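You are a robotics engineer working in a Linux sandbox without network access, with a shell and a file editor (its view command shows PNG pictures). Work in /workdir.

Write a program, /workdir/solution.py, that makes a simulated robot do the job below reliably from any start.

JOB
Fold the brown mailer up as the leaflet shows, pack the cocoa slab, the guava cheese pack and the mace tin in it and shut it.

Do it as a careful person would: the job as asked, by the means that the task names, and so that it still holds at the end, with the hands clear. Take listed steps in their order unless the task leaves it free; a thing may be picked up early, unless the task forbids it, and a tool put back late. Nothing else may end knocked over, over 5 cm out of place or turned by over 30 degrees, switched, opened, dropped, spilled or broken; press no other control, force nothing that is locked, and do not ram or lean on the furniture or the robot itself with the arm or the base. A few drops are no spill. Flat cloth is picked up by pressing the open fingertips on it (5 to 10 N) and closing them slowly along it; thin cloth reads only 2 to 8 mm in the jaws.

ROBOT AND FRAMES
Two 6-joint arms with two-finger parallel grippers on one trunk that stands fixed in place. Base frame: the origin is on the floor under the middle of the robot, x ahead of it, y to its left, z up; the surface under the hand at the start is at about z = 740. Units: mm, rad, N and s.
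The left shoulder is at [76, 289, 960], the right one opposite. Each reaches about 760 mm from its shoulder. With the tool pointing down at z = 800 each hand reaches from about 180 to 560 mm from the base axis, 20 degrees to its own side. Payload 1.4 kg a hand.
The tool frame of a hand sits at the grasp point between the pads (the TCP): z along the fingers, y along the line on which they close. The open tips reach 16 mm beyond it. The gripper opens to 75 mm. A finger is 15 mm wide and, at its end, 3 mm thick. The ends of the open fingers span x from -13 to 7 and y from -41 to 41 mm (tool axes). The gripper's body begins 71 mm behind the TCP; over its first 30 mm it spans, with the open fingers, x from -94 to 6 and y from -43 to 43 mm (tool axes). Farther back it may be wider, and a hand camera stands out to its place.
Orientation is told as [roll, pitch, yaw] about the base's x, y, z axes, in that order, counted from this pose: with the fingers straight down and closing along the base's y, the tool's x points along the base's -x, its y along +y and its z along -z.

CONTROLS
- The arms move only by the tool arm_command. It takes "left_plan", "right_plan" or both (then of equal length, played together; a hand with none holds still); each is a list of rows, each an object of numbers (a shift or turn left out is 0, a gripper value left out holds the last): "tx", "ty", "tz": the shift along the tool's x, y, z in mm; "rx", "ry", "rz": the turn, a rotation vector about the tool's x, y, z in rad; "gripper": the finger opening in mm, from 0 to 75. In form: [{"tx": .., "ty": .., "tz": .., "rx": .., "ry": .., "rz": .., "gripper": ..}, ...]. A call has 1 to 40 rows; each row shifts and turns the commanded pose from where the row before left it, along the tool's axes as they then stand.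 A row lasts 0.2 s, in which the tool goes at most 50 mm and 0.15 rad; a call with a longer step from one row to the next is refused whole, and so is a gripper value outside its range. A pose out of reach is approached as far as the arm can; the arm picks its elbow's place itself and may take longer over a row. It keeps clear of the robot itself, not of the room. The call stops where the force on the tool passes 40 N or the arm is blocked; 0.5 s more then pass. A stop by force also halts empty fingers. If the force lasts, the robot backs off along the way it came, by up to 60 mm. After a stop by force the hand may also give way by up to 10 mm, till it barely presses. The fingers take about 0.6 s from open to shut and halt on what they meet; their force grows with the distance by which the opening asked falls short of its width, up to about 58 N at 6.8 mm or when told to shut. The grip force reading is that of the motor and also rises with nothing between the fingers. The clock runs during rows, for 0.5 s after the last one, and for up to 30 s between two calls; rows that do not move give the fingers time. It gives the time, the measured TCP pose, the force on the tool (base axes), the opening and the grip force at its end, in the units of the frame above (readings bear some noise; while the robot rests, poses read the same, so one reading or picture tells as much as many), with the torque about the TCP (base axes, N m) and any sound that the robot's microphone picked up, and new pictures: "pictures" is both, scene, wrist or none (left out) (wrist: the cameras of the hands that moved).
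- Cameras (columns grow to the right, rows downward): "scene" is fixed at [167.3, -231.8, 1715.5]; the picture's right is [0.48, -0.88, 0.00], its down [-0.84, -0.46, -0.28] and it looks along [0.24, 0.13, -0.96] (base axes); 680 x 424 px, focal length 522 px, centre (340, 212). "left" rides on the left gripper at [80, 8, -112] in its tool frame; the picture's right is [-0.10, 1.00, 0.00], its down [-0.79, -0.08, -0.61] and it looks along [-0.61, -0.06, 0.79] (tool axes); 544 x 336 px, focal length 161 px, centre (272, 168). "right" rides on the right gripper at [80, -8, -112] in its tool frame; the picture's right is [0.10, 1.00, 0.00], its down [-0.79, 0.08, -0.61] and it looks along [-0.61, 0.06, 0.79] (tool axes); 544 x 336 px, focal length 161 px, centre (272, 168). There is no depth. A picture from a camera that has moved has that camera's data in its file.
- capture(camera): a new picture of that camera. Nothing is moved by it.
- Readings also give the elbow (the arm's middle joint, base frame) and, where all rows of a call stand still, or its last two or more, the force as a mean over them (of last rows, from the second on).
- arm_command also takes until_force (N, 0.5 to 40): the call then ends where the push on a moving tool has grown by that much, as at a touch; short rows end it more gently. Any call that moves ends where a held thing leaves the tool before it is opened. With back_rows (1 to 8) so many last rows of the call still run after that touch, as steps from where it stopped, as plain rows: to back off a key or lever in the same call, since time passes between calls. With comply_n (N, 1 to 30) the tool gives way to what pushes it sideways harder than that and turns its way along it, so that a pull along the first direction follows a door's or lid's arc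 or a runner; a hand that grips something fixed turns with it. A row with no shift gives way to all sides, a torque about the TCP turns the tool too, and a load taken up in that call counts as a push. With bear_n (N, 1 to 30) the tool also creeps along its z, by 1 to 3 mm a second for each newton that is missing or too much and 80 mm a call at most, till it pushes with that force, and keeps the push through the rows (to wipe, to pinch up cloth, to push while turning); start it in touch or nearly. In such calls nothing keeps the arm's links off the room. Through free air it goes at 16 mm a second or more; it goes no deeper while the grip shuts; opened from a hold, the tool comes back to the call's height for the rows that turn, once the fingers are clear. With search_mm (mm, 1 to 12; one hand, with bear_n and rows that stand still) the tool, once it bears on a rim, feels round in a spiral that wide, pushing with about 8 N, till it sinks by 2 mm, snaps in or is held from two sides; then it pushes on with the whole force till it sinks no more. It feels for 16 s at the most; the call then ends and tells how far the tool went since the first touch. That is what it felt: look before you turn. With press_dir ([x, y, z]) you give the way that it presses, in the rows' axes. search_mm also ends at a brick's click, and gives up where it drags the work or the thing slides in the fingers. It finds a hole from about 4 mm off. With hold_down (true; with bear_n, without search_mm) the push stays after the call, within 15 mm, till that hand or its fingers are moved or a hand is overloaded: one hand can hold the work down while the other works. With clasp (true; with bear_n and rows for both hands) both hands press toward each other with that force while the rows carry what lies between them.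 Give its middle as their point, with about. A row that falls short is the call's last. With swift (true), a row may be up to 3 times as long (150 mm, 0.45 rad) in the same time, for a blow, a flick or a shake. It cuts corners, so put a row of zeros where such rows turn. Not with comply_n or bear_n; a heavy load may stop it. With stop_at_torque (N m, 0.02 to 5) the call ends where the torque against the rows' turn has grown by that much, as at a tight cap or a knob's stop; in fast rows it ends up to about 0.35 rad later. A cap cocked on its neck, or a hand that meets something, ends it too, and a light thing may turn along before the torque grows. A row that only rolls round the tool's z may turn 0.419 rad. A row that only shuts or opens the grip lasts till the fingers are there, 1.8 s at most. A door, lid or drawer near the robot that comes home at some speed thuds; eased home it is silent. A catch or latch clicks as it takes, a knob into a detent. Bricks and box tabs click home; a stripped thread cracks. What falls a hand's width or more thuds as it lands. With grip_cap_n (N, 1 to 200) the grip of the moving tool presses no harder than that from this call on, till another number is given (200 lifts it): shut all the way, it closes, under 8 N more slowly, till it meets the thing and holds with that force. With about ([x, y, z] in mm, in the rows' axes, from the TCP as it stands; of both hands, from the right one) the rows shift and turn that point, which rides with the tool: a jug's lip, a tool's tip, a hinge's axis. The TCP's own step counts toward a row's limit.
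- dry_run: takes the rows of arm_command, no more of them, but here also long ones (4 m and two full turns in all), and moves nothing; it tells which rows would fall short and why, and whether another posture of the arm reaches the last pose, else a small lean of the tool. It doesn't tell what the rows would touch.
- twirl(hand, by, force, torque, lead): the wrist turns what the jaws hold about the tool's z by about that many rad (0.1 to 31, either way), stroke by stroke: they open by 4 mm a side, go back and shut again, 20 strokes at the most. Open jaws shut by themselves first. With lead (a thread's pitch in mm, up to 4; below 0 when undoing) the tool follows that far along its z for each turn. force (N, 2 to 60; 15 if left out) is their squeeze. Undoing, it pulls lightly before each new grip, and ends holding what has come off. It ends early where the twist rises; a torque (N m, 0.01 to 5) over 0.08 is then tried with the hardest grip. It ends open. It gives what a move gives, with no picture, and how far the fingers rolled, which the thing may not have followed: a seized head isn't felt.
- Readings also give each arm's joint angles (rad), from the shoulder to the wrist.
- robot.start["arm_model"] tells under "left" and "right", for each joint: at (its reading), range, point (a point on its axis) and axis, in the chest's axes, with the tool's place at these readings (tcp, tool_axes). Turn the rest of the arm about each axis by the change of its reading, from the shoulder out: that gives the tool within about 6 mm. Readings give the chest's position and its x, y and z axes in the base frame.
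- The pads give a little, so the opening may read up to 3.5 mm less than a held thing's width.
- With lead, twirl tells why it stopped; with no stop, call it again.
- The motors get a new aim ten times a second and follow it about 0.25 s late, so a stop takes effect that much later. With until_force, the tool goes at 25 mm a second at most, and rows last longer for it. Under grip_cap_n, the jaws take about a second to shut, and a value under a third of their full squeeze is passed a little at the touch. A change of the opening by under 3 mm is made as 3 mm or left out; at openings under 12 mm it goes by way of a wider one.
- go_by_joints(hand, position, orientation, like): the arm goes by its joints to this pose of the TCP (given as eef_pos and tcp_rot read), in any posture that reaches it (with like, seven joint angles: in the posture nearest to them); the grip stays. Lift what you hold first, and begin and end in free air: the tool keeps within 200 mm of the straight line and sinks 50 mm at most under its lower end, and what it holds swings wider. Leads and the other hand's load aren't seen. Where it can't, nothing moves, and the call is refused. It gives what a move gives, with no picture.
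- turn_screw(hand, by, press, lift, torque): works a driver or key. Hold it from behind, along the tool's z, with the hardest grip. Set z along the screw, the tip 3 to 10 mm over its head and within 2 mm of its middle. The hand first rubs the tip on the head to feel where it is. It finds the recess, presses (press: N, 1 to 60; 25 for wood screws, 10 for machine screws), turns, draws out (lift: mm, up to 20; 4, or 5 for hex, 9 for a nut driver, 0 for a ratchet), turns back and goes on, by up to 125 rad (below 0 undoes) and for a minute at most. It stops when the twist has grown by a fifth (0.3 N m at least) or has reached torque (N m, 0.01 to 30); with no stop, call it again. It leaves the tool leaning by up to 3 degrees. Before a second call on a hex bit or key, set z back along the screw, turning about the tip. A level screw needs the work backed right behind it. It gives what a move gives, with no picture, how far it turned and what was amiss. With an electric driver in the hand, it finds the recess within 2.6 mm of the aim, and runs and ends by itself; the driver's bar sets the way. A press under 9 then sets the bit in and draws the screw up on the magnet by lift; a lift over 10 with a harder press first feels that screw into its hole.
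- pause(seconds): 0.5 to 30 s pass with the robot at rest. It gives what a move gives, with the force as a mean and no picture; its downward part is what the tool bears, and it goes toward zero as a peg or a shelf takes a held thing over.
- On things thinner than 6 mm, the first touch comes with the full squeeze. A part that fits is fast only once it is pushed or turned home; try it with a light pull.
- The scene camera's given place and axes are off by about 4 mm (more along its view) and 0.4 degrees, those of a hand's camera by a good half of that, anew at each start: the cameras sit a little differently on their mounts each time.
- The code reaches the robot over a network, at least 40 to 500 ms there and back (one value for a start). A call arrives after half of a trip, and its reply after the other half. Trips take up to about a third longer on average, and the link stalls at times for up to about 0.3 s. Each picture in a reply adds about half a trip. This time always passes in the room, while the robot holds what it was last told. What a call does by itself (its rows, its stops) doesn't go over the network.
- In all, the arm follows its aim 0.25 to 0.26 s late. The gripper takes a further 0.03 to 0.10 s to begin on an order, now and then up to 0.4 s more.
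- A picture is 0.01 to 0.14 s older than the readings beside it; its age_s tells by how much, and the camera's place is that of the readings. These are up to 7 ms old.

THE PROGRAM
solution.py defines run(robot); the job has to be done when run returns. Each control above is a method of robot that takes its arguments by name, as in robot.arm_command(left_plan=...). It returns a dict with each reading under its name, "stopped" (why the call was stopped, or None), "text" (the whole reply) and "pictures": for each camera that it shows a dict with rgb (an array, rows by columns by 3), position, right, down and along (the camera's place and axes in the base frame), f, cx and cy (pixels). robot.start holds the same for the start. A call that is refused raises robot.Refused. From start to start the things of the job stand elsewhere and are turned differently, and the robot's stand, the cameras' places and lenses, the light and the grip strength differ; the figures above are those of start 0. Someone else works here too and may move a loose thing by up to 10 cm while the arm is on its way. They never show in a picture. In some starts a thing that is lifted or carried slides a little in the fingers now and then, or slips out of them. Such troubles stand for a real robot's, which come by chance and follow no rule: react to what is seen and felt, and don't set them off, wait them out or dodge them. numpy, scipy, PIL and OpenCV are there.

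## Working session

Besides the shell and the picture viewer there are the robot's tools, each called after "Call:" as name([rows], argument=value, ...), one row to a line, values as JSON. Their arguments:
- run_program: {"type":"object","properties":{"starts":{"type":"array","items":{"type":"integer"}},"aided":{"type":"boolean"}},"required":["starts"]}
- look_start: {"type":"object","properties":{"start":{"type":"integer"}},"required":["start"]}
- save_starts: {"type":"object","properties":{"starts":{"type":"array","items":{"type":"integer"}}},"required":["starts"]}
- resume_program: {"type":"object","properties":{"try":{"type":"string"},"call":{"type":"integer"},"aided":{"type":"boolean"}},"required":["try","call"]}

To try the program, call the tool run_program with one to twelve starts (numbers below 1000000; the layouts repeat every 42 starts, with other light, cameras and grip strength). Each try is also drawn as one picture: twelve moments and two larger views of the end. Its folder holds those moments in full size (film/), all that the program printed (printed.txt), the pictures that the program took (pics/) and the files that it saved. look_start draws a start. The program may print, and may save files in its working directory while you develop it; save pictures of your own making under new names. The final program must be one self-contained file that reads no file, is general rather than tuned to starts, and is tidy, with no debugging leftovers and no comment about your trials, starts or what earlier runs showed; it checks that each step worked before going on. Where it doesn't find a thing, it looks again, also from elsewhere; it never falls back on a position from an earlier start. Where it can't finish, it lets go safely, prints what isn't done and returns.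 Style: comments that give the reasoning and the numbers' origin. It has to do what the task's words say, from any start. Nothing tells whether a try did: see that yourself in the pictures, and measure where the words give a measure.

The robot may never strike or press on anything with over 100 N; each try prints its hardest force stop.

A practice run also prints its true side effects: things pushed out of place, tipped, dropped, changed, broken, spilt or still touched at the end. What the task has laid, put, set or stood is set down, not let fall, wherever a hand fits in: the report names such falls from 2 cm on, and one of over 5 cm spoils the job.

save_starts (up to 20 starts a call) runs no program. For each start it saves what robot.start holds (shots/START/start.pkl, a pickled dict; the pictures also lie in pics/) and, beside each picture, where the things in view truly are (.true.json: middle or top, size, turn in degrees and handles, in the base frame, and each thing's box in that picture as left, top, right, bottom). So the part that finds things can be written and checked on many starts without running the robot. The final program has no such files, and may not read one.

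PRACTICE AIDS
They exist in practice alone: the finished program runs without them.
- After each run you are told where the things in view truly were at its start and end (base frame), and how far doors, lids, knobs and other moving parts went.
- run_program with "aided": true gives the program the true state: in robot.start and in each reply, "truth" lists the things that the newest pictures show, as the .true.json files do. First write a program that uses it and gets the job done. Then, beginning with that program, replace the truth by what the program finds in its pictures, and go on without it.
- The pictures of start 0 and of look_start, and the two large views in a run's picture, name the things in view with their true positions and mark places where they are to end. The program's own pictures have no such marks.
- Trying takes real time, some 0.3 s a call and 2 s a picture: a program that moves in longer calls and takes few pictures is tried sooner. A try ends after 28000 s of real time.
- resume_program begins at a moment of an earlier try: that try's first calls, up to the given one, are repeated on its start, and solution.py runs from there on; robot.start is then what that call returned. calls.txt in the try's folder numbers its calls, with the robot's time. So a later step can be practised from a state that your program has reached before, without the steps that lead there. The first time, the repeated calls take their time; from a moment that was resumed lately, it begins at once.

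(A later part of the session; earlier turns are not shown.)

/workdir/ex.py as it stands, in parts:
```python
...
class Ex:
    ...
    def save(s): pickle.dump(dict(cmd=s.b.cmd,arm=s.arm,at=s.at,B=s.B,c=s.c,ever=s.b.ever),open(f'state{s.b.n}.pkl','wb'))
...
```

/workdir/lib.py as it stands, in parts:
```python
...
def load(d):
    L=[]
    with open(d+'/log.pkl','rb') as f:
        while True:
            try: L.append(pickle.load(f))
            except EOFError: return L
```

View /workdir/tmp/m.png

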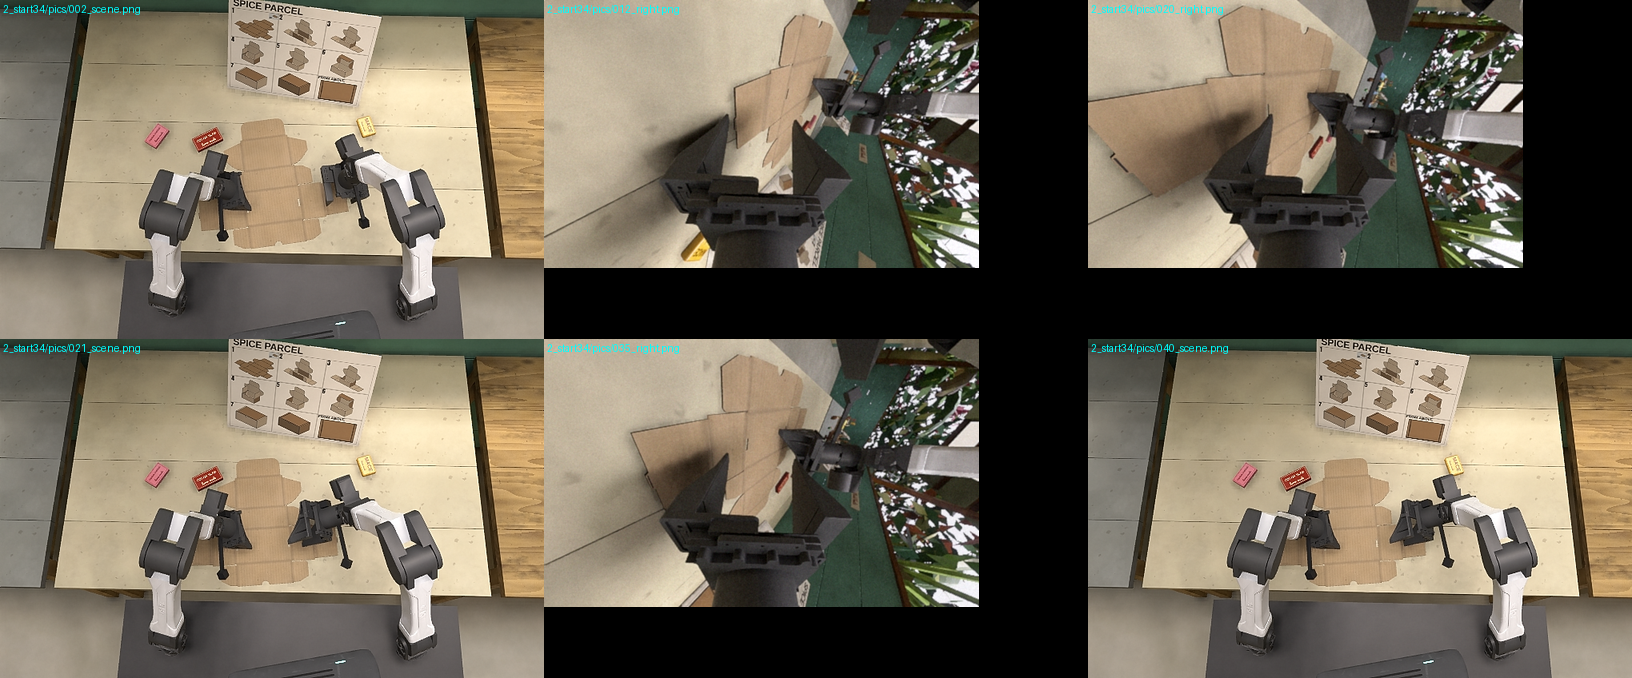

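```bash
cd /workdir && wc -l *.py && cat lib.py
```

```text
# NOTES (survive compaction)
Leaflet: 1 blank; 2 front+back wall up; 3 ears in; 4 outer walls up; 5 inner walls rolled over (tabs in slots); 6 wings+tuck flap folded; 7 shut (flap inside front wall).
Mailer frame (u,v), truth yaw = angle of u; v toward lid. base u+-83.3, v+-51.5, t~3, table z=740. Same size in all 42 layouts; any yaw; centre x 238..496, y -290..107.
 front wall hinge v=-51.5 (65 high, u+-79.8, thumb notch); back wall v=51.5..116.5; ears hinge u=+-79.8; outer wall hinge +-83.3, top 148.3, inner 155..~218; lid 116.5..216; wings hinge +-72; tuck flap hinge 216.
 items 16 thick: cocoa 85x45 (dark red), guava 70x42 (pink) on left; mace 62x44 (yellow) on right.
Scene cam blocked by plant: fully in layout 12; partly 6,8,16,25. Glare in 11,39,21,33,41. shots/N has start pics for N=0..41. tmp/mont.py OUT COLS SCALE files = montage
   53 arm.py
   49 ex.py
   90 lib.py
   25 solution.py
  120 vis.py
  337 total
import numpy as np, pickle, os
from scipy.spatial.transform import Rotation as Rot
R0=np.diag([-1.,1,-1]); D=np.pi/180
def rv(v): return Rot.from_rotvec(np.asarray(v,float)).as_matrix()
def lg(R): return Rot.from_matrix(R).as_rotvec()
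def Rz(a): return rv([0,0,a])
def Rx(a): return rv([a,0,0])
def Ry(a): return rv([0,a,0])
def rpy(r): return Rot.from_euler('xyz',r).as_matrix()@R0
def torpy(R): return Rot.from_matrix(R@R0).as_euler('xyz')
def A(*a): return np.array(a,float)
class Kin:
    def __init__(s,m,chest=(0,0,960)):
        k=[0,1,3,4,5,6]
        s.at=np.array(m['at'])[k]; s.rng=np.array(m['range'])[k]; s.pt=np.array(m['point'])[k]+chest
        s.ax=np.array(m['axis'])[k]; s.ax/=np.linalg.norm(s.ax,axis=1)[:,None]
        s.p=np.array(m['tcp'])+chest; U,_,V=np.linalg.svd(np.array(m['tool_axes']).T); s.R=U@V
        s.K=[np.array([[0,-a[2],a[1]],[a[2],0,-a[0]],[-a[1],a[0],0]]) for a in s.ax]
    def fk(s,q,full=False):
        R=np.eye(3); t=np.zeros(3); P=[];X=[]
        for i in range(6):
            P.append(R@s.pt[i]+t); X.append(R@s.ax[i])
            a=q[i]-s.at[i]; Q=np.eye(3)+np.sin(a)*s.K[i]+(1-np.cos(a))*s.K[i]@s.K[i]
            t=t+R@(s.pt[i]-Q@s.pt[i]); R=R@Q
        p=R@s.p+t
        return (p,R@s.R,np.array(P),np.array(X)) if full else (p,R@s.R)
    def jac(s,q):
        p,R,P,X=s.fk(q,True); return np.vstack([np.cross(X,p-P).T,X.T])
    def ik(s,p,R,q=None,n=40):
        q=np.array(s.at if q is None else q)
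        for _ in range(n):
            p0,Rr,P,X=s.fk(q,True); e=np.r_[p-p0,200*lg(R@Rr.T)]
            if np.linalg.norm(e)<.05: break
            J=np.vstack([np.cross(X,p0-P).T,200*X.T])
            dq=np.linalg.solve(J.T@J+20*np.eye(6),J.T@e); dq*=min(1,.4/np.abs(dq).max())
            q=np.clip(q+dq,s.rng[:,0],s.rng[:,1])
        return q,np.linalg.norm(e)
class Bot:
    def __init__(s,robot,cmd=None):
        s.rb=robot; s.r=robot.start; s.log=[]; s.n=0; s.pics={}
        s.cmd=cmd or {h:s.pose(h) for h in('left','right')}
        s.f=open('log.txt','w'); s.keep(s.r,'start')
    def say(s,*a): print(*a,file=s.f); s.f.flush()
    def pose(s,h): return np.array(s.r[h+'_eef_pos']),rpy(s.r[h+'_tcp_rot'])
    def keep(s,r,tag):
        if 'left_eef_pos' in r: s.r=r
        s.pics.update(r.get('pictures') or {})
        if 'truth' in r: s.truth={t['name'].replace('brown mailer ',''):t for t in r['truth']}; s.ever={**getattr(s,'ever',{}),**s.truth}
        d=dict(r); d['tag']=tag; d['cmd']={h:(v[0].copy(),v[1].copy()) for h,v in s.cmd.items()}; d['state']=s.r if 'left_eef_pos' not in r else None
        if d['state']: d['state']={k:v for k,v in d['state'].items() if k!='pictures'}
        with open('log.pkl','ab') as f: pickle.dump(d,f)
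        s.n+=1
    def move(s,left=None,right=None,v=120,w=.6,tag='',**kw):
        """left/right: lists of (p,R[,grip]) waypoints of equal length"""
        W={h:x for h,x in(('left',left),('right',right)) if x is not None}
        W={h:(x if isinstance(x,list) else [x]) for h,x in W.items()}
        cur=dict(s.cmd); rows={h:[] for h in W}; poses={h:[] for h in W}
        for k in range(len(next(iter(W.values())))):
            n=1
            for h in W:
                p,R=W[h][k][:2]
                n=max(n,int(np.ceil(np.linalg.norm(p-cur[h][0])/(v*.2)-1e-6)),int(np.ceil(np.linalg.norm(lg(cur[h][1].T@R))/(w*.2)-1e-6)))
            for h in W:
                p,R=W[h][k][:2]; p0,Ra=cur[h]; r=lg(Ra.T@R)/n; d=(p-p0)/n
                for i in range(n):
                    t=Ra.T@d; row=dict(zip(('tx','ty','tz','rx','ry','rz'),map(float,np.r_[t,r])))
                    if len(W[h][k])>2 and W[h][k][2] is not None and i==0: row['gripper']=float(W[h][k][2])
                    Ra=Ra@rv(r); rows[h].append(row); poses[h].append((p0+d*(i+1),Ra))
                cur[h]=(np.array(p,float),R)
        N=len(next(iter(rows.values()))); pics=kw.pop('pictures',None)
        for i in range(0,N,40):
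            k=dict(kw)
            if pics and i+40>=N: k['pictures']=pics
            r=s.rb.arm_command(**{h+'_plan':rows[h][i:i+40] for h in W},**k)
            for h in W: s.cmd[h]=poses[h][min(i+40,N)-1]
            s.keep(r,tag)
            s.say(f"#{s.n-1} t={r['time_s']} {tag}",*[f"{h[0]}: p={r[h+'_eef_pos']} e={np.round(s.cmd[h][0]-r[h+'_eef_pos'],1).tolist()} F={r[h+'_force']} g={r[h+'_finger_gap']}" for h in W],r['stopped'] or '',{k:v for k,v in r.items() if 'sound' in k or 'short' in k} or '')
            for h in W:
                if r['stopped'] or any(k.startswith(h+' hand') for k in r): s.cmd[h]=s.pose(h); print('RESYNC',tag,h,r['stopped'],[(k,v) for k,v in r.items() if k.startswith(h+' hand')])
            if r['stopped']: break
        return r
    def cap(s,c,tag=''):
        r=s.rb.capture(camera=c); s.keep(r,tag); return r['pictures'][c]
    def angles(s): return ' '.join(f"{''.join(w[0] for w in n.split()) if ' ' in n else n}={t['now']:.0f}" for n,t in sorted(s.truth.items()) if 'now' in t)
def load(d):
    L=[]
    with open(d+'/log.pkl','rb') as f:
        while True:
            try: L.append(pickle.load(f))
            except EOFError: return L
```

```bash
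cd /workdir && cat vis.py arm.py ex.py solution.py
```

```text
import numpy as np, cv2
from lib import *
TH=2.8; TABLE=740.
def mir(p): return [(-u,v) for u,v in p][::-1]
def sym(p): return p+mir(p)
EAR=[(79.8,55),(127.7,55.5),(127.7,99.5),(100,114),(79.8,114.5)]
# name: parent, hinge point, axis, polygon (counter-clockwise)
PAN={'base':(None,(0,0),(1,0),sym([(83.3,-51.5),(83.3,51.5)])),
 'front':('base',(0,-51.5),(-1,0),sym([(0.01,-106.5),(7.5,-109.5),(11,-117.5),(79.8,-117.5),(79.8,-51.5)])),
 'back':('base',(0,51.5),(1,0),sym([(79.8,51.5),(79.8,116.5)])),
 'lid':('back',(0,116.5),(1,0),sym([(72,116.5),(72,216)])),
 'flap':('lid',(0,216),(1,0),sym([(68.5,216),(68.5,256),(63.5,268),(53,274.7)]))}
for s,n in((1,'R'),(-1,'L')):
    f=(lambda p:p) if s>0 else mir
    PAN['fear'+n]=('front',(79.8*s,0),(0,-s),f([(u,-v) for u,v in EAR][::-1]))
    PAN['bear'+n]=('back',(79.8*s,0),(0,-s),f(EAR))
    PAN['outer'+n]=('base',(83.3*s,0),(0,-s),f([(83.3,-53),(148.3,-53),(148.3,53),(83.3,53)]))
    PAN['top'+n]=('outer'+n,(148.3*s,0),(0,-s),f([(148.3,-49),(155,-49),(155,49),(148.3,49)]))
    PAN['inner'+n]=('top'+n,(155*s,0),(0,-s),f([(155,-49),(219,-45),(219,45),(155,49)]))
    PAN['wing'+n]=('lid',(72*s,0),(0,-s),f([(72,118),(90,124),(105,134),(118,147),(128,160),(128,190.3),(72,207.5)]))
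NAMES=list(PAN)
TRUTH={'front':'front wall','back':'back wall','lid':'lid','flap':'tuck flap'}
for n,w in(('R','right'),('L','left')):
    TRUTH.update({'fear'+n:w+' front ear','bear'+n:w+' back ear','outer'+n:w+' outer wall','top'+n:w+' wall top','inner'+n:w+' inner wall','wing'+n:w+' lid wing'})
def frames(ang):
    """flat (u,v,w) -> mailer frame (z=0 table); w=0 is the card's middle"""
    T={}
    for n,(par,h,ax,_) in PAN.items():
        if par is None: T[n]=(np.eye(3),A(0,0,TH/2)); continue
        Q=rv(A(*ax,0)*ang.get(n,0)*D); h=A(*h,0); R,t=T[par]
        T[n]=(R@Q,t+R@(h-Q@h))
    return T
def inside(p):
    return any(cv2.pointPolygonTest(np.array(v[3],'f4'),(float(p[0]),float(p[1])),False)>=0 for v in PAN.values())
def outline(step=5):
    P=[];N=[];I=[]
    for k,(n,v) in enumerate(PAN.items()):
        poly=np.array(v[3],float)
        for a,b in zip(poly,np.roll(poly,-1,0)):
            L=np.linalg.norm(b-a)
            if L<9: continue
            d=(b-a)/L; nn=A(d[1],-d[0]); m=int(L//step)
            for t in np.linspace(3,L-3,m):
                p=a+d*t
                if not any(inside(p+nn*e) for e in(1,4,7)): P.append(p);N.append(nn);I.append(k)
    return np.c_[P,np.zeros(len(P))],np.c_[N,np.zeros(len(P))],np.array(I)
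OP,ON,OI=outline()
class Cam:
    def __init__(s,p,R,f,cx,cy): s.p,s.R,s.f,s.c=p,R,f,A(cx-.5,cy-.5)
    @staticmethod
    def of(pic):
        U,_,V=np.linalg.svd(np.array([pic['right'],pic['down'],pic['along']]).T)
        return Cam(np.array(pic['position']),U@V,pic['f'],pic['cx'],pic['cy'])
    def moved(s,p,R): return Cam(p,R,s.f,*(s.c+.5))
    def px(s,P):
        W=(P-s.p)@s.R; return W[...,:2]/np.maximum(W[...,2:],1e-3)*s.f+s.c
    def ray(s,x):
        x=np.asarray(x,float); return np.concatenate([(x-s.c)/s.f,np.ones(x.shape[:-1]+(1,))],-1)@s.R.T
    def onz(s,x,z):
        d=s.ray(x); return s.p+d*((z-s.p[2])/d[...,2:])
def feat(rgb):
    L=np.log(rgb.astype('f4')+10)
    return cv2.GaussianBlur(.5*(L[...,1]+L[...,2]),(0,0),.6)+2*cv2.GaussianBlur(L[...,1]-L[...,0],(0,0),.8)
def samp(F,x): return cv2.remap(F,x[...,0].astype('f4'),x[...,1].astype('f4'),cv2.INTER_LINEAR,borderMode=cv2.BORDER_CONSTANT,borderValue=float('nan'))
def darkmask(rgb):
    g=rgb.max(-1); d=(g<.42*np.percentile(g,70)).astype('u1')
    d=cv2.morphologyEx(d,cv2.MORPH_OPEN,np.ones((4,4)))
    return cv2.dilate(d,np.ones((5,5)))>0
def find_edges(F,cam,Rb,tb,rad):
    P=OP@Rb.T+tb; N=ON@Rb.T
    sees=((cam.p-P)*N).sum(1)>0
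    P=P+np.where(sees,0,TH)[:,None]*A(0,0,1)
    x=cam.px(P); Tn=np.cross(A(0,0,1),N); t=cam.px(P+Tn)-x; t/=np.linalg.norm(t,axis=1)[:,None]+1e-9
    n=np.c_[t[:,1],-t[:,0]]; n*=np.sign(((cam.px(P+N)-x)*n).sum(1))[:,None]
    w=3; o=np.arange(-rad-w,rad+w+.1,.5)
    V=np.mean([samp(F,x[:,None]+o[None,:,None]*n[:,None]+k*t[:,None]) for k in(-1,0,1)],0)
    k=np.r_[-np.ones(2*w),0,np.ones(2*w)]*np.exp(-np.abs(np.arange(-2*w,2*w+1))/4); k/=k[k>0].sum()
    G=np.lib.stride_tricks.sliding_window_view(V,len(k),1)@k; oo=o[2*w:-2*w]
    G=np.nan_to_num(G,nan=-1); j=np.argmax(np.minimum(G,1.)*np.exp(-.25*(oo/rad)**2)+.01*G,1); i=np.arange(len(j))
    ok=(j>0)&(j<len(oo)-1); j=np.clip(j,1,len(oo)-2); a,b,c=G[i,j-1],G[i,j],G[i,j+1]
    ok&=(b>.1)&(a>0)&(c>0)&((P-cam.p)@cam.R[:,2]>30)
    d=oo[j]+.5*np.clip(.5*(a-c)/np.minimum(a-2*b+c,-1e-6),-1,1)
    return (P-tb)@Rb,x+d[:,None]*n,n,ok
def fit_cam(rgb,cam,Rb,tb,rads=(20,14,10,6,4,3,2)):
    F=feat(rgb); F[darkmask(rgb)]=np.nan; z=np.zeros(6); c0=cam
    mk=lambda z: c0.moved(c0.p+z[:3],rv(z[3:]*.01)@c0.R); pri=1/A(15,15,15,8,8,8)
    for rad in rads:
        P,x,n,ok=find_edges(F,mk(z),Rb,tb,rad); P,x,n=P[ok],x[ok],n[ok]; Pw=P@Rb.T+tb
        res=lambda z:((mk(z).px(Pw)-x)*n).sum(1)
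        for it in range(6):
            r=res(z); J=np.stack([(res(z+e*.01)-r)/.01 for e in np.eye(6)],1); s=max(.6,rad*.5*.75**it)
            w=1/(1+(r/s)**2)**2/s**2
            H=J.T@(J*w[:,None])+np.diag(pri**2); z=z-np.linalg.solve(H,J.T@(w*r)+pri**2*z)
    r=res(z); g=abs(r)<1.5
    return mk(z),dict(P=P[g],x=x[g],n=n[g],r=r[g],H=H,z=z)
def draw(rgb,cam,Rb,tb,ang={},sc=2,col=(0,255,255)):
    im=cv2.resize(rgb,None,fx=sc,fy=sc,interpolation=cv2.INTER_CUBIC); T=frames(ang)
    for n,v in PAN.items():
        p=np.array(v[3],float); p=np.concatenate([np.linspace(a,b,6) for a,b in zip(p,np.roll(p,-1,0))])
        P=(np.c_[p,np.full(len(p),TH/2)]@T[n][0].T+T[n][1])@Rb.T+tb
        ok=(P-cam.p)@cam.R[:,2]>15; x=((cam.px(P)+.5)*sc-.5)*8
        for k in range(len(p)-1):
            if ok[k] and ok[k+1]: cv2.line(im,tuple(x[k].astype(int)),tuple(x[k+1].astype(int)),col,1,cv2.LINE_AA,3)
    return im
def true_pose(truth):
    """planar pose of the mailer from the rounded truth entries"""
    T={t['name'].replace('brown mailer ',''):t for t in truth} if isinstance(truth,list) else truth
    m=T['brown mailer']; return m['centre'][0],m['centre'][1],m['yaw']*D
def true_angles(T): return {k:T[v]['now'] for k,v in TRUTH.items() if v in T}

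def apex(rgb,x,r=11):
    x0,y0=np.round(x).astype(int)-r; g=rgb[y0:y0+2*r+1,x0:x0+2*r+1].astype('f4').mean(-1)
    g=cv2.resize(g,None,fx=4,fy=4,interpolation=cv2.INTER_CUBIC); bg=np.median(g[:20]); fg=np.percentile(g[-20:],10)
    if fg>.55*bg: return None
    n,lab=cv2.connectedComponents((g<(bg+fg)/2).astype('u1')); k=np.bincount(lab[-1],minlength=2)[1:].argmax()+1
    ys,xs=np.nonzero(lab==k)
    if len(ys)<50 or ys.min()<4: return None
    top=ys<ys.min()+8
    if np.ptp(xs[top])>32: return None
    return (A(xs[top].mean(),ys.min())+.5)/4-.5+[x0,y0]
from vis import *
from scipy.optimize import least_squares
KP=A(80,80,80,12,12,12)
PRIOR=np.r_[.02,.015,.02,.05,.04,.04, 12,5,5, 2,2,2.5, .005,.005,.005, .003,.003]
class Arm:
    def __init__(s,h,start):
        s.h=h; s.s=1 if h=='left' else -1; s.K=Kin(start['arm_model'][h]); s.x=np.zeros(17)
        c=Cam.of(start['pictures'][h]); s.cam0=c; s.mR=rpy(start[h+'_tcp_rot']).T@c.R; s.mp=A(80,8*s.s,-112)
        s.q=s.K.at.copy(); s.trim=np.zeros(3)
    def read(s,r): return np.array(r[s.h+'_eef_pos']),rpy(r[s.h+'_tcp_rot']),np.array(r[s.h+'_joint angles'])[[0,1,3,4,5,6]]
    def dq(s,q,x=None):
        x=s.x if x is None else x
        p,R,P,X=s.K.fk(q,True); c=p+R@A(-44,0,-110); d=x[:6].copy()
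        for i in(3,4): d[i]+=(.007+x[12+i])*X[i]@np.cross((c-P[i])/1000,A(0,0,-10))
        return d
    def true(s,rd,x=None):
        x=s.x if x is None else x; p,R,q=rd
        p0,Ra=s.K.fk(q); p1,Rb=s.K.fk(q+s.dq(q,x)); dR=Rb@Ra.T
        return p1+dR@(p-p0)+x[6:9]+s.trim,dR@R
    def cam(s,rd,x=None):
        x=s.x if x is None else x; p,R=s.true(rd,x)
        return s.cam0.moved(p+R@(s.mp+x[9:12]),R@s.mR@rv(x[12:15]))
    def tool_of(s,cam):
        R=cam.R@(s.mR@rv(s.x[12:15])).T; return cam.p-R@(s.mp+s.x[9:12]),R
    def solve(s,p,R,F=None,off=(0,0,16),q0=None):
        """command that puts the true tool at (p,R), pushing with F at tool point off"""
        q,e=s.K.ik(p-s.x[6:9]-s.trim,R,s.q if q0 is None else q0)
        qc=q-s.dq(q)
        if F is not None:
            F=np.asarray(F,float); qc=qc+s.K.jac(q).T@np.r_[F,np.cross(R@A(*off),F)]/1000/KP
        m=min((qc-s.K.rng[:,0]).min(),(s.K.rng[:,1]-qc).min(),qc[2]-.12)
        return s.K.fk(qc),q,e,m
    def tips(s,rgb,gap):
        c=s.cam0.moved(s.mp,s.mR); out=[]
        for y in([-1,1] if gap>20 else [0]):
            P=A(6,y*(gap/2+1.7),16); a=apex(rgb,c.px(P))
            if a is not None: out.append((P,a))
        return out
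    def calibrate(s,views,tips):
        """views: (reading, measured camera, information matrix)"""
        Ws=[]
        for rd,c,H in views:
            t=c.R@s.mR.T@(A(0,0,-20)-s.mp); G=np.eye(6); G[:3,3:]=-.01*np.cross(np.eye(3),t)
            C=G@np.linalg.inv(H/10)@G.T+np.diag(A(.8,.8,.7,.35,.35,.3)**2); Ws.append(np.linalg.inv(np.linalg.cholesky(C)))
        t0=s.mR.T@(A(0,0,-20)-s.mp)
        def res(x):
            r=[x/PRIOR]
            for (rd,c,H),W in zip(views,Ws):
                m=s.cam(rd,x); r.append(W@np.r_[c.p+c.R@t0-m.p-m.R@t0,100*lg(c.R@m.R.T)])
            c=s.cam0.moved(s.mp+x[9:12],s.mR@rv(x[12:15]))
            for P,a in tips: r.append((c.px(P)-a)/(.15*np.sqrt(len(tips))))
            return np.concatenate(r)
        f=least_squares(res,s.x,loss='soft_l1',f_scale=2,x_scale=PRIOR,max_nfev=15); s.x=f.x; return f
from arm import *
np.set_printoptions(precision=1,suppress=True,linewidth=200)
def unit(v): v=np.asarray(v,float); return v/np.linalg.norm(v)
def ori(z,x):
    z=unit(z); x=unit(np.asarray(x,float)-z*(z@np.asarray(x,float))); return np.c_[x,np.cross(z,x),z]
class W:
    """tool point `off` at p (mailer frame), tool axes R, pushing with F"""
    def __init__(s,p,R,off=(0,0,16),F=(0,0,0),g=None): s.p,s.R,s.off,s.F,s.g=A(*p),R,A(*off),A(*F),g
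    def but(s,**k):
        d=dict(p=s.p,R=s.R,off=s.off,F=s.F,g=s.g); dp=k.pop('d',None); d.update(k)
        if dp is not None: d['p']=A(*d['p'])+dp
        return W(**d)
class Ex:
    def __init__(s,robot,cal=None):
        st=robot.start; s.rb=robot
        if 'arm_model' not in st or st.get('time_s',0)>0:
            S=pickle.load(open('/workdir/tmp/resume.pkl','rb')); s.b=Bot(robot,S['cmd']); s.arm=S['arm']; s.at=S['at']; s.B,s.c=S['B'],S['c']; s.b.ever=S['ever']; s.b.truth=S['ever']
            return
        s.b=Bot(robot); s.arm={h:Arm(h,st) for h in('left','right')}
        X=pickle.load(open(f'/workdir/tmp/calib{cal}.pkl','rb'))
        for h in X: s.arm[h].x=X[h]
        s.at={}
        for h,a in s.arm.items(): s.at[h]=(*a.true(a.read(st)),np.zeros(3),A(0,0,16))
        s.relocate()
    def save(s): pickle.dump(dict(cmd=s.b.cmd,arm=s.arm,at=s.at,B=s.B,c=s.c,ever=s.b.ever),open(f'state{s.b.n}.pkl','wb'))
    def relocate(s):
        x,y,a=true_pose(s.b.ever); s.B=Rz(a); s.c=A(x,y,TABLE)
    def go(s,left=None,right=None,v=100,w=.7,**kw):
        Ws={h:(x if isinstance(x,list) else [x]) for h,x in(('left',left),('right',right)) if x is not None}
        out={h:[] for h in Ws}
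        for k in range(max(map(len,Ws.values()))):
            seg={}; n=1
            for h in Ws:
                t=Ws[h][min(k,len(Ws[h])-1)]; p0,Ra,F0,_=s.at[h]; p0=p0+Ra@t.off
                p1,Rb,F1=s.c+s.B@t.p,s.B@t.R,s.B@t.F; r=lg(Ra.T@Rb); seg[h]=(p0,p1,Ra,r,F0,F1,t)
                n=max(n,np.ceil(np.linalg.norm(p1-p0)/(v*.2)),np.ceil(np.linalg.norm(r)/(w*.19)),np.ceil(np.linalg.norm(F1-F0)/3))
                s.at[h]=(p1-Rb@t.off,Rb,F1,t.off)
            for h,(p0,p1,Ra,r,F0,F1,t) in seg.items():
                a=s.arm[h]
                for f in np.arange(1,n+1)/n:
                    R=Ra@rv(r*f); c,q,e,m=a.solve(p0+(p1-p0)*f-R@t.off,R,F0+(F1-F0)*f,t.off); a.q=q
                    if e>.5 or m<0: print('UNREACH',h,t.p,round(e,1),q.round(2))
                    out[h].append((*c,t.g))
        return s.b.move(**out,v=245,w=.74,**kw)
    def tip(s,h,off=None):
        a=s.arm[h]; p,R=a.true(a.read(s.b.r)); return s.B.T@(p+R@(s.at[h][3] if off is None else A(*off))-s.c)
    def st(s,tag,*hs):
        an=true_angles(s.b.truth); m=s.b.ever['brown mailer']
        print(tag,' '.join(f'{k}={v:.0f}' for k,v in an.items() if abs(v)>=.5),'|',[int(v) for v in m['centre']],int(m['yaw']),m['tilt'] or '',*[f"{h[0]}{s.tip(h)}" for h in hs],*[v for k,v in s.b.r.items() if 'sound' in k or 'heard' in k])
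import sys; sys.path.insert(0,'/workdir')
from ex import *
def run(robot):
    e=Ex(robot,34); b=e.b
    RL=ori((.7,0,-1),(0,-1,0)); L=W((-60,0,3),RL,g=0)
    RR=lambda t:ori((-np.tan(t*D),0,-1),(0,-1,0)); o=(0,37.5*np.sign(RR(0)[0,1]),16); R=W((230,-20,0),RR(11),o,g=75)
    e.go(L.but(d=(0,0,60)),R.but(d=(0,0,60)),v=150)
    e.go([L.but(d=(0,0,10)),L.but(F=(0,0,-16))],[R.but(d=(0,0,10)),R.but(F=(0,0,-2))],v=60,pictures='both'); e.st('down','left','right')
    e.go(right=[R.but(p=(219,-20,0),F=(-1,0,-2)),R.but(p=(219,-20,0),F=(-6,0,-1))],v=60)
    for a in (10,20,30,40,50,60):
        d=A(np.cos(a*D),0,np.sin(a*D)); t=A(-d[2],0,d[0])
        e.go(right=R.but(p=A(83,-20,0)+d*(136-a*.05),F=-4*d+1.5*t),v=60); e.st(a,'right')
    e.go(right=[R.but(p=(180,-20,140)),R.but(p=(245,-20,60),R=RR(55))],v=100); e.st('off')
    R=R.but(R=RR(55))
    e.go(right=[R.but(p=(235,-20,0),F=(0,0,-2)),R.but(p=(200,-20,0),F=(-2,0,-2))],v=50,pictures='wrist'); e.st('under','right')
    for p in ((170,15),(140,25),(120,35),(100,42),(83,45)):
        e.go(right=R.but(p=(p[0],-20,p[1]),F=(-2,0,1)),v=60); e.st(p,'right')
    b.cap('right'); b.cap('scene')
    e.go(right=R.but(p=(150,-20,35)),v=60); e.st('back')
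    for k in range(2): b.keep(robot.pause(seconds=8),''); e.st('wait')
    for p in ((70,45),(120,40),(55,40),(120,40),(45,30),(120,40)):
        e.go(right=R.but(p=(p[0],-20,p[1]),F=(-3*(p[0]<100),0,0)),v=60); e.st(p,'right')
    b.cap('right')
    for k in range(2): b.keep(robot.pause(seconds=8),''); e.st('wait')
    b.cap('scene')
```

Call:
look_start(start=34)

```text
time_s: 0.0
left_eef_pos: [303.1, 255.0, 1002.7]
left_tcp_rot: [0.005, -0.005, 0.002]
left_force: [0.6, 0.0, -0.5]
left_torque: [-0.01, -0.03, -0.04]
left_finger_gap: 75.0
left_gripper_force: 0.1
left_joint angles: [0.157, 0.07, 0.0, 1.663, 1.405, 1.576, 0.159]
left_elbow: [98.0, 293.9, 1223.0]
right_eef_pos: [320.7, -90.5, 950.5]
right_tcp_rot: [0.009, 0.002, 0.002]
right_force: [0.1, 0.0, 0.0]
right_torque: [0.0, -0.03, 0.03]
right_finger_gap: 75.0
right_gripper_force: 0.1
right_joint angles: [0.599, 0.379, 0.0, 1.491, 1.271, 1.562, 0.597]
right_elbow: [156.9, -234.1, 1205.0]
chest position: [0.1, -0.0, 959.9]
chest axes: [[1.0, 0.0, 0.0], [0.0, 1.0, 0.0], [0.0, 0.0, 1.0]]
pictures: runs/013_start34/pics/000_scene.png, runs/013_start34/pics/000_right.png, runs/013_start34/pics/000_left.png
```

View /workdir/runs/013_start34/pics/000_scene.png

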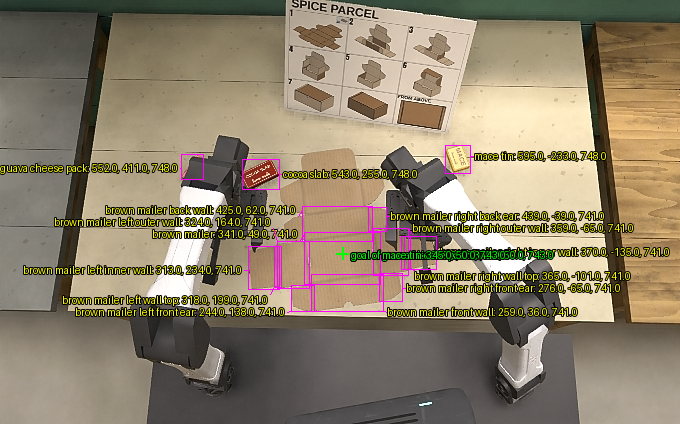

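```bash
cd /workdir && ls; ls runs; cat shots/34/pics/000_scene.true.json | python3 -c "
import json,sys
d=json.load(sys.stdin)
for t in (d if isinstance(d,list) else d.get('things',d)): print(t)
" | cut -c1-420
```

```text
__pycache__
arm.py
ex.py
lib.py
pics
runs
shots
solution.py
start0
tmp
vis.py
002_start1
005_start0
006_start4
007_start0
008_start0
009_start13
009_start34
010_start34
011_start34
012_start34
013_start34
{'name': 'brown mailer', 'centre': [341.0, 49.0, 741.0], 'size': [166.0, 103.0, 3.0], 'yaw': -81.0, 'tilt': 0, 'foot_top_z': [740.0, 743.0], 'box': [304, 232, 380, 284]}
{'name': 'cocoa slab', 'centre': [543.0, 255.0, 748.0], 'size': [85.0, 45.0, 16.0], 'yaw': -61.0, 'tilt': 0, 'foot_top_z': [740.0, 756.0], 'box': [242, 159, 279, 189]}
{'name': 'brown mailer inside', 'top': [345.0, 50.0, 743.0], 'size': [122.0, 76.0], 'yaw': -81.0}
{'name': 'guava cheese pack', 'centre': [552.0, 411.0, 748.0], 'size': [70.0, 42.0, 16.0], 'yaw': -31.0, 'tilt': 0, 'foot_top_z': [740.0, 756.0], 'box': [181, 154, 203, 179]}
{'name': 'mace tin', 'centre': [595.0, -233.0, 748.0], 'size': [62.0, 44.0, 16.0], 'yaw': -163.0, 'tilt': 0, 'foot_top_z': [740.0, 756.0], 'box': [445, 145, 470, 173]}
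{'name': 'brown mailer right wall top', 'centre': [365.0, -101.0, 741.0], 'moves': 'turns', 'axis': [-0.99, -0.15, 0.0], 'pivot': [364.0, -97.0, 741.0], 'now': -0.0, 'shut_open': [90.0, 0.0], 'box': [401, 236, 410, 269]}
{'name': 'brown mailer right outer wall', 'centre': [359.0, -65.0, 741.0], 'moves': 'turns', 'axis': [-0.99, -0.15, 0.0], 'pivot': [354.0, -33.0, 741.0], 'now': -0.0, 'shut_open': [90.0, 0.0], 'box': [373, 228, 408, 275]}
{'name': 'brown mailer right front ear', 'centre': [276.0, -65.0, 741.0], 'handles': [[282.0, -81.0, 741.0]], 'moves': 'turns', 'axis': [-0.99, -0.15, 0.0], 'pivot': [270.0, -43.0, 741.0], 'now': -0.0, 'shut_open': [90.0, 0.0], 'box': [379, 273, 402, 301]}
{'name': 'brown mailer right inner wall', 'centre': [370.0, -135.0, 741.0], 'handles': [[374.0, -159.0, 741.0]], 'moves': 'turns', 'axis': [-0.99, -0.15, 0.0], 'pivot': [365.0, -104.0, 741.0], 'now': -0.0, 'shut_open': [90.0, 0.0], 'box': [404, 236, 436, 269]}
{'name': 'brown mailer right back ear', 'centre': [439.0, -39.0, 741.0], 'handles': [[438.0, -56.0, 741.0]], 'moves': 'turns', 'axis': [-0.99, -0.15, 0.0], 'pivot': [438.0, -16.0, 741.0], 'now': 0.0, 'shut_open': [90.0, 0.0], 'box': [368, 207, 386, 231]}
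{'name': 'brown mailer front wall', 'centre': [259.0, 36.0, 741.0], 'moves': 'turns', 'axis': [-0.15, 0.99, 0.0], 'pivot': [291.0, 41.0, 741.0], 'now': 0.0, 'shut_open': [90.0, 0.0], 'box': [311, 274, 383, 311]}
{'name': 'brown mailer left inner wall', 'centre': [313.0, 234.0, 741.0], 'handles': [[309.0, 258.0, 741.0]], 'moves': 'turns', 'axis': [0.99, 0.15, 0.0], 'pivot': [318.0, 203.0, 741.0], 'now': -0.0, 'shut_open': [90.0, 0.0], 'box': [248, 246, 279, 289]}
{'name': 'brown mailer left wall top', 'centre': [318.0, 199.0, 741.0], 'moves': 'turns', 'axis': [0.99, 0.15, 0.0], 'pivot': [319.0, 196.0, 741.0], 'now': -0.0, 'shut_open': [90.0, 0.0], 'box': [274, 246, 281, 287]}
{'name': 'brown mailer left outer wall', 'centre': [324.0, 164.0, 741.0], 'moves': 'turns', 'axis': [0.99, 0.15, 0.0], 'pivot': [329.0, 132.0, 741.0], 'now': -0.0, 'shut_open': [90.0, 0.0], 'box': [277, 241, 309, 288]}
{'name': 'brown mailer back wall', 'centre': [425.0, 62.0, 741.0], 'moves': 'turns', 'axis': [0.15, -0.99, 0.0], 'pivot': [392.0, 57.0, 741.0], 'now': -0.0, 'shut_open': [90.0, 0.0], 'box': [302, 206, 372, 241]}
{'name': 'brown mailer left front ear', 'centre': [244.0, 138.0, 741.0], 'handles': [[245.0, 155.0, 741.0]], 'moves': 'turns', 'axis': [0.99, 0.15, 0.0], 'pivot': [245.0, 115.0, 741.0], 'now': -0.0, 'shut_open': [90.0, 0.0], 'box': [291, 285, 314, 311]}
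```

```bash
cd /workdir && ls pics tmp start0 start0/pics | head -100
```

```text
pics:

start0:
pics

start0/pics:
000_left.json
000_left.png
000_right.json
000_right.png
000_scene.json
000_scene.png

tmp:
a.png
b.png
cal1.pkl
cal1.py
cal2.py
cal3.py
cal4.py
calib13.pkl
calib34.pkl
geom.py
last.sh
m.png
m0.png
m1.png
m2.png
mont.py
ortho.npy
ortho.py
prof.py
tips.py
```

```bash
cd /workdir && python3 -c "
from PIL import Image
im=Image.open('shots/34/pics/000_scene.png').crop((275,0,470,140)).resize((1170,840),Image.LANCZOS); im.save('tmp/a.png')"
```

```text
(no output)
```

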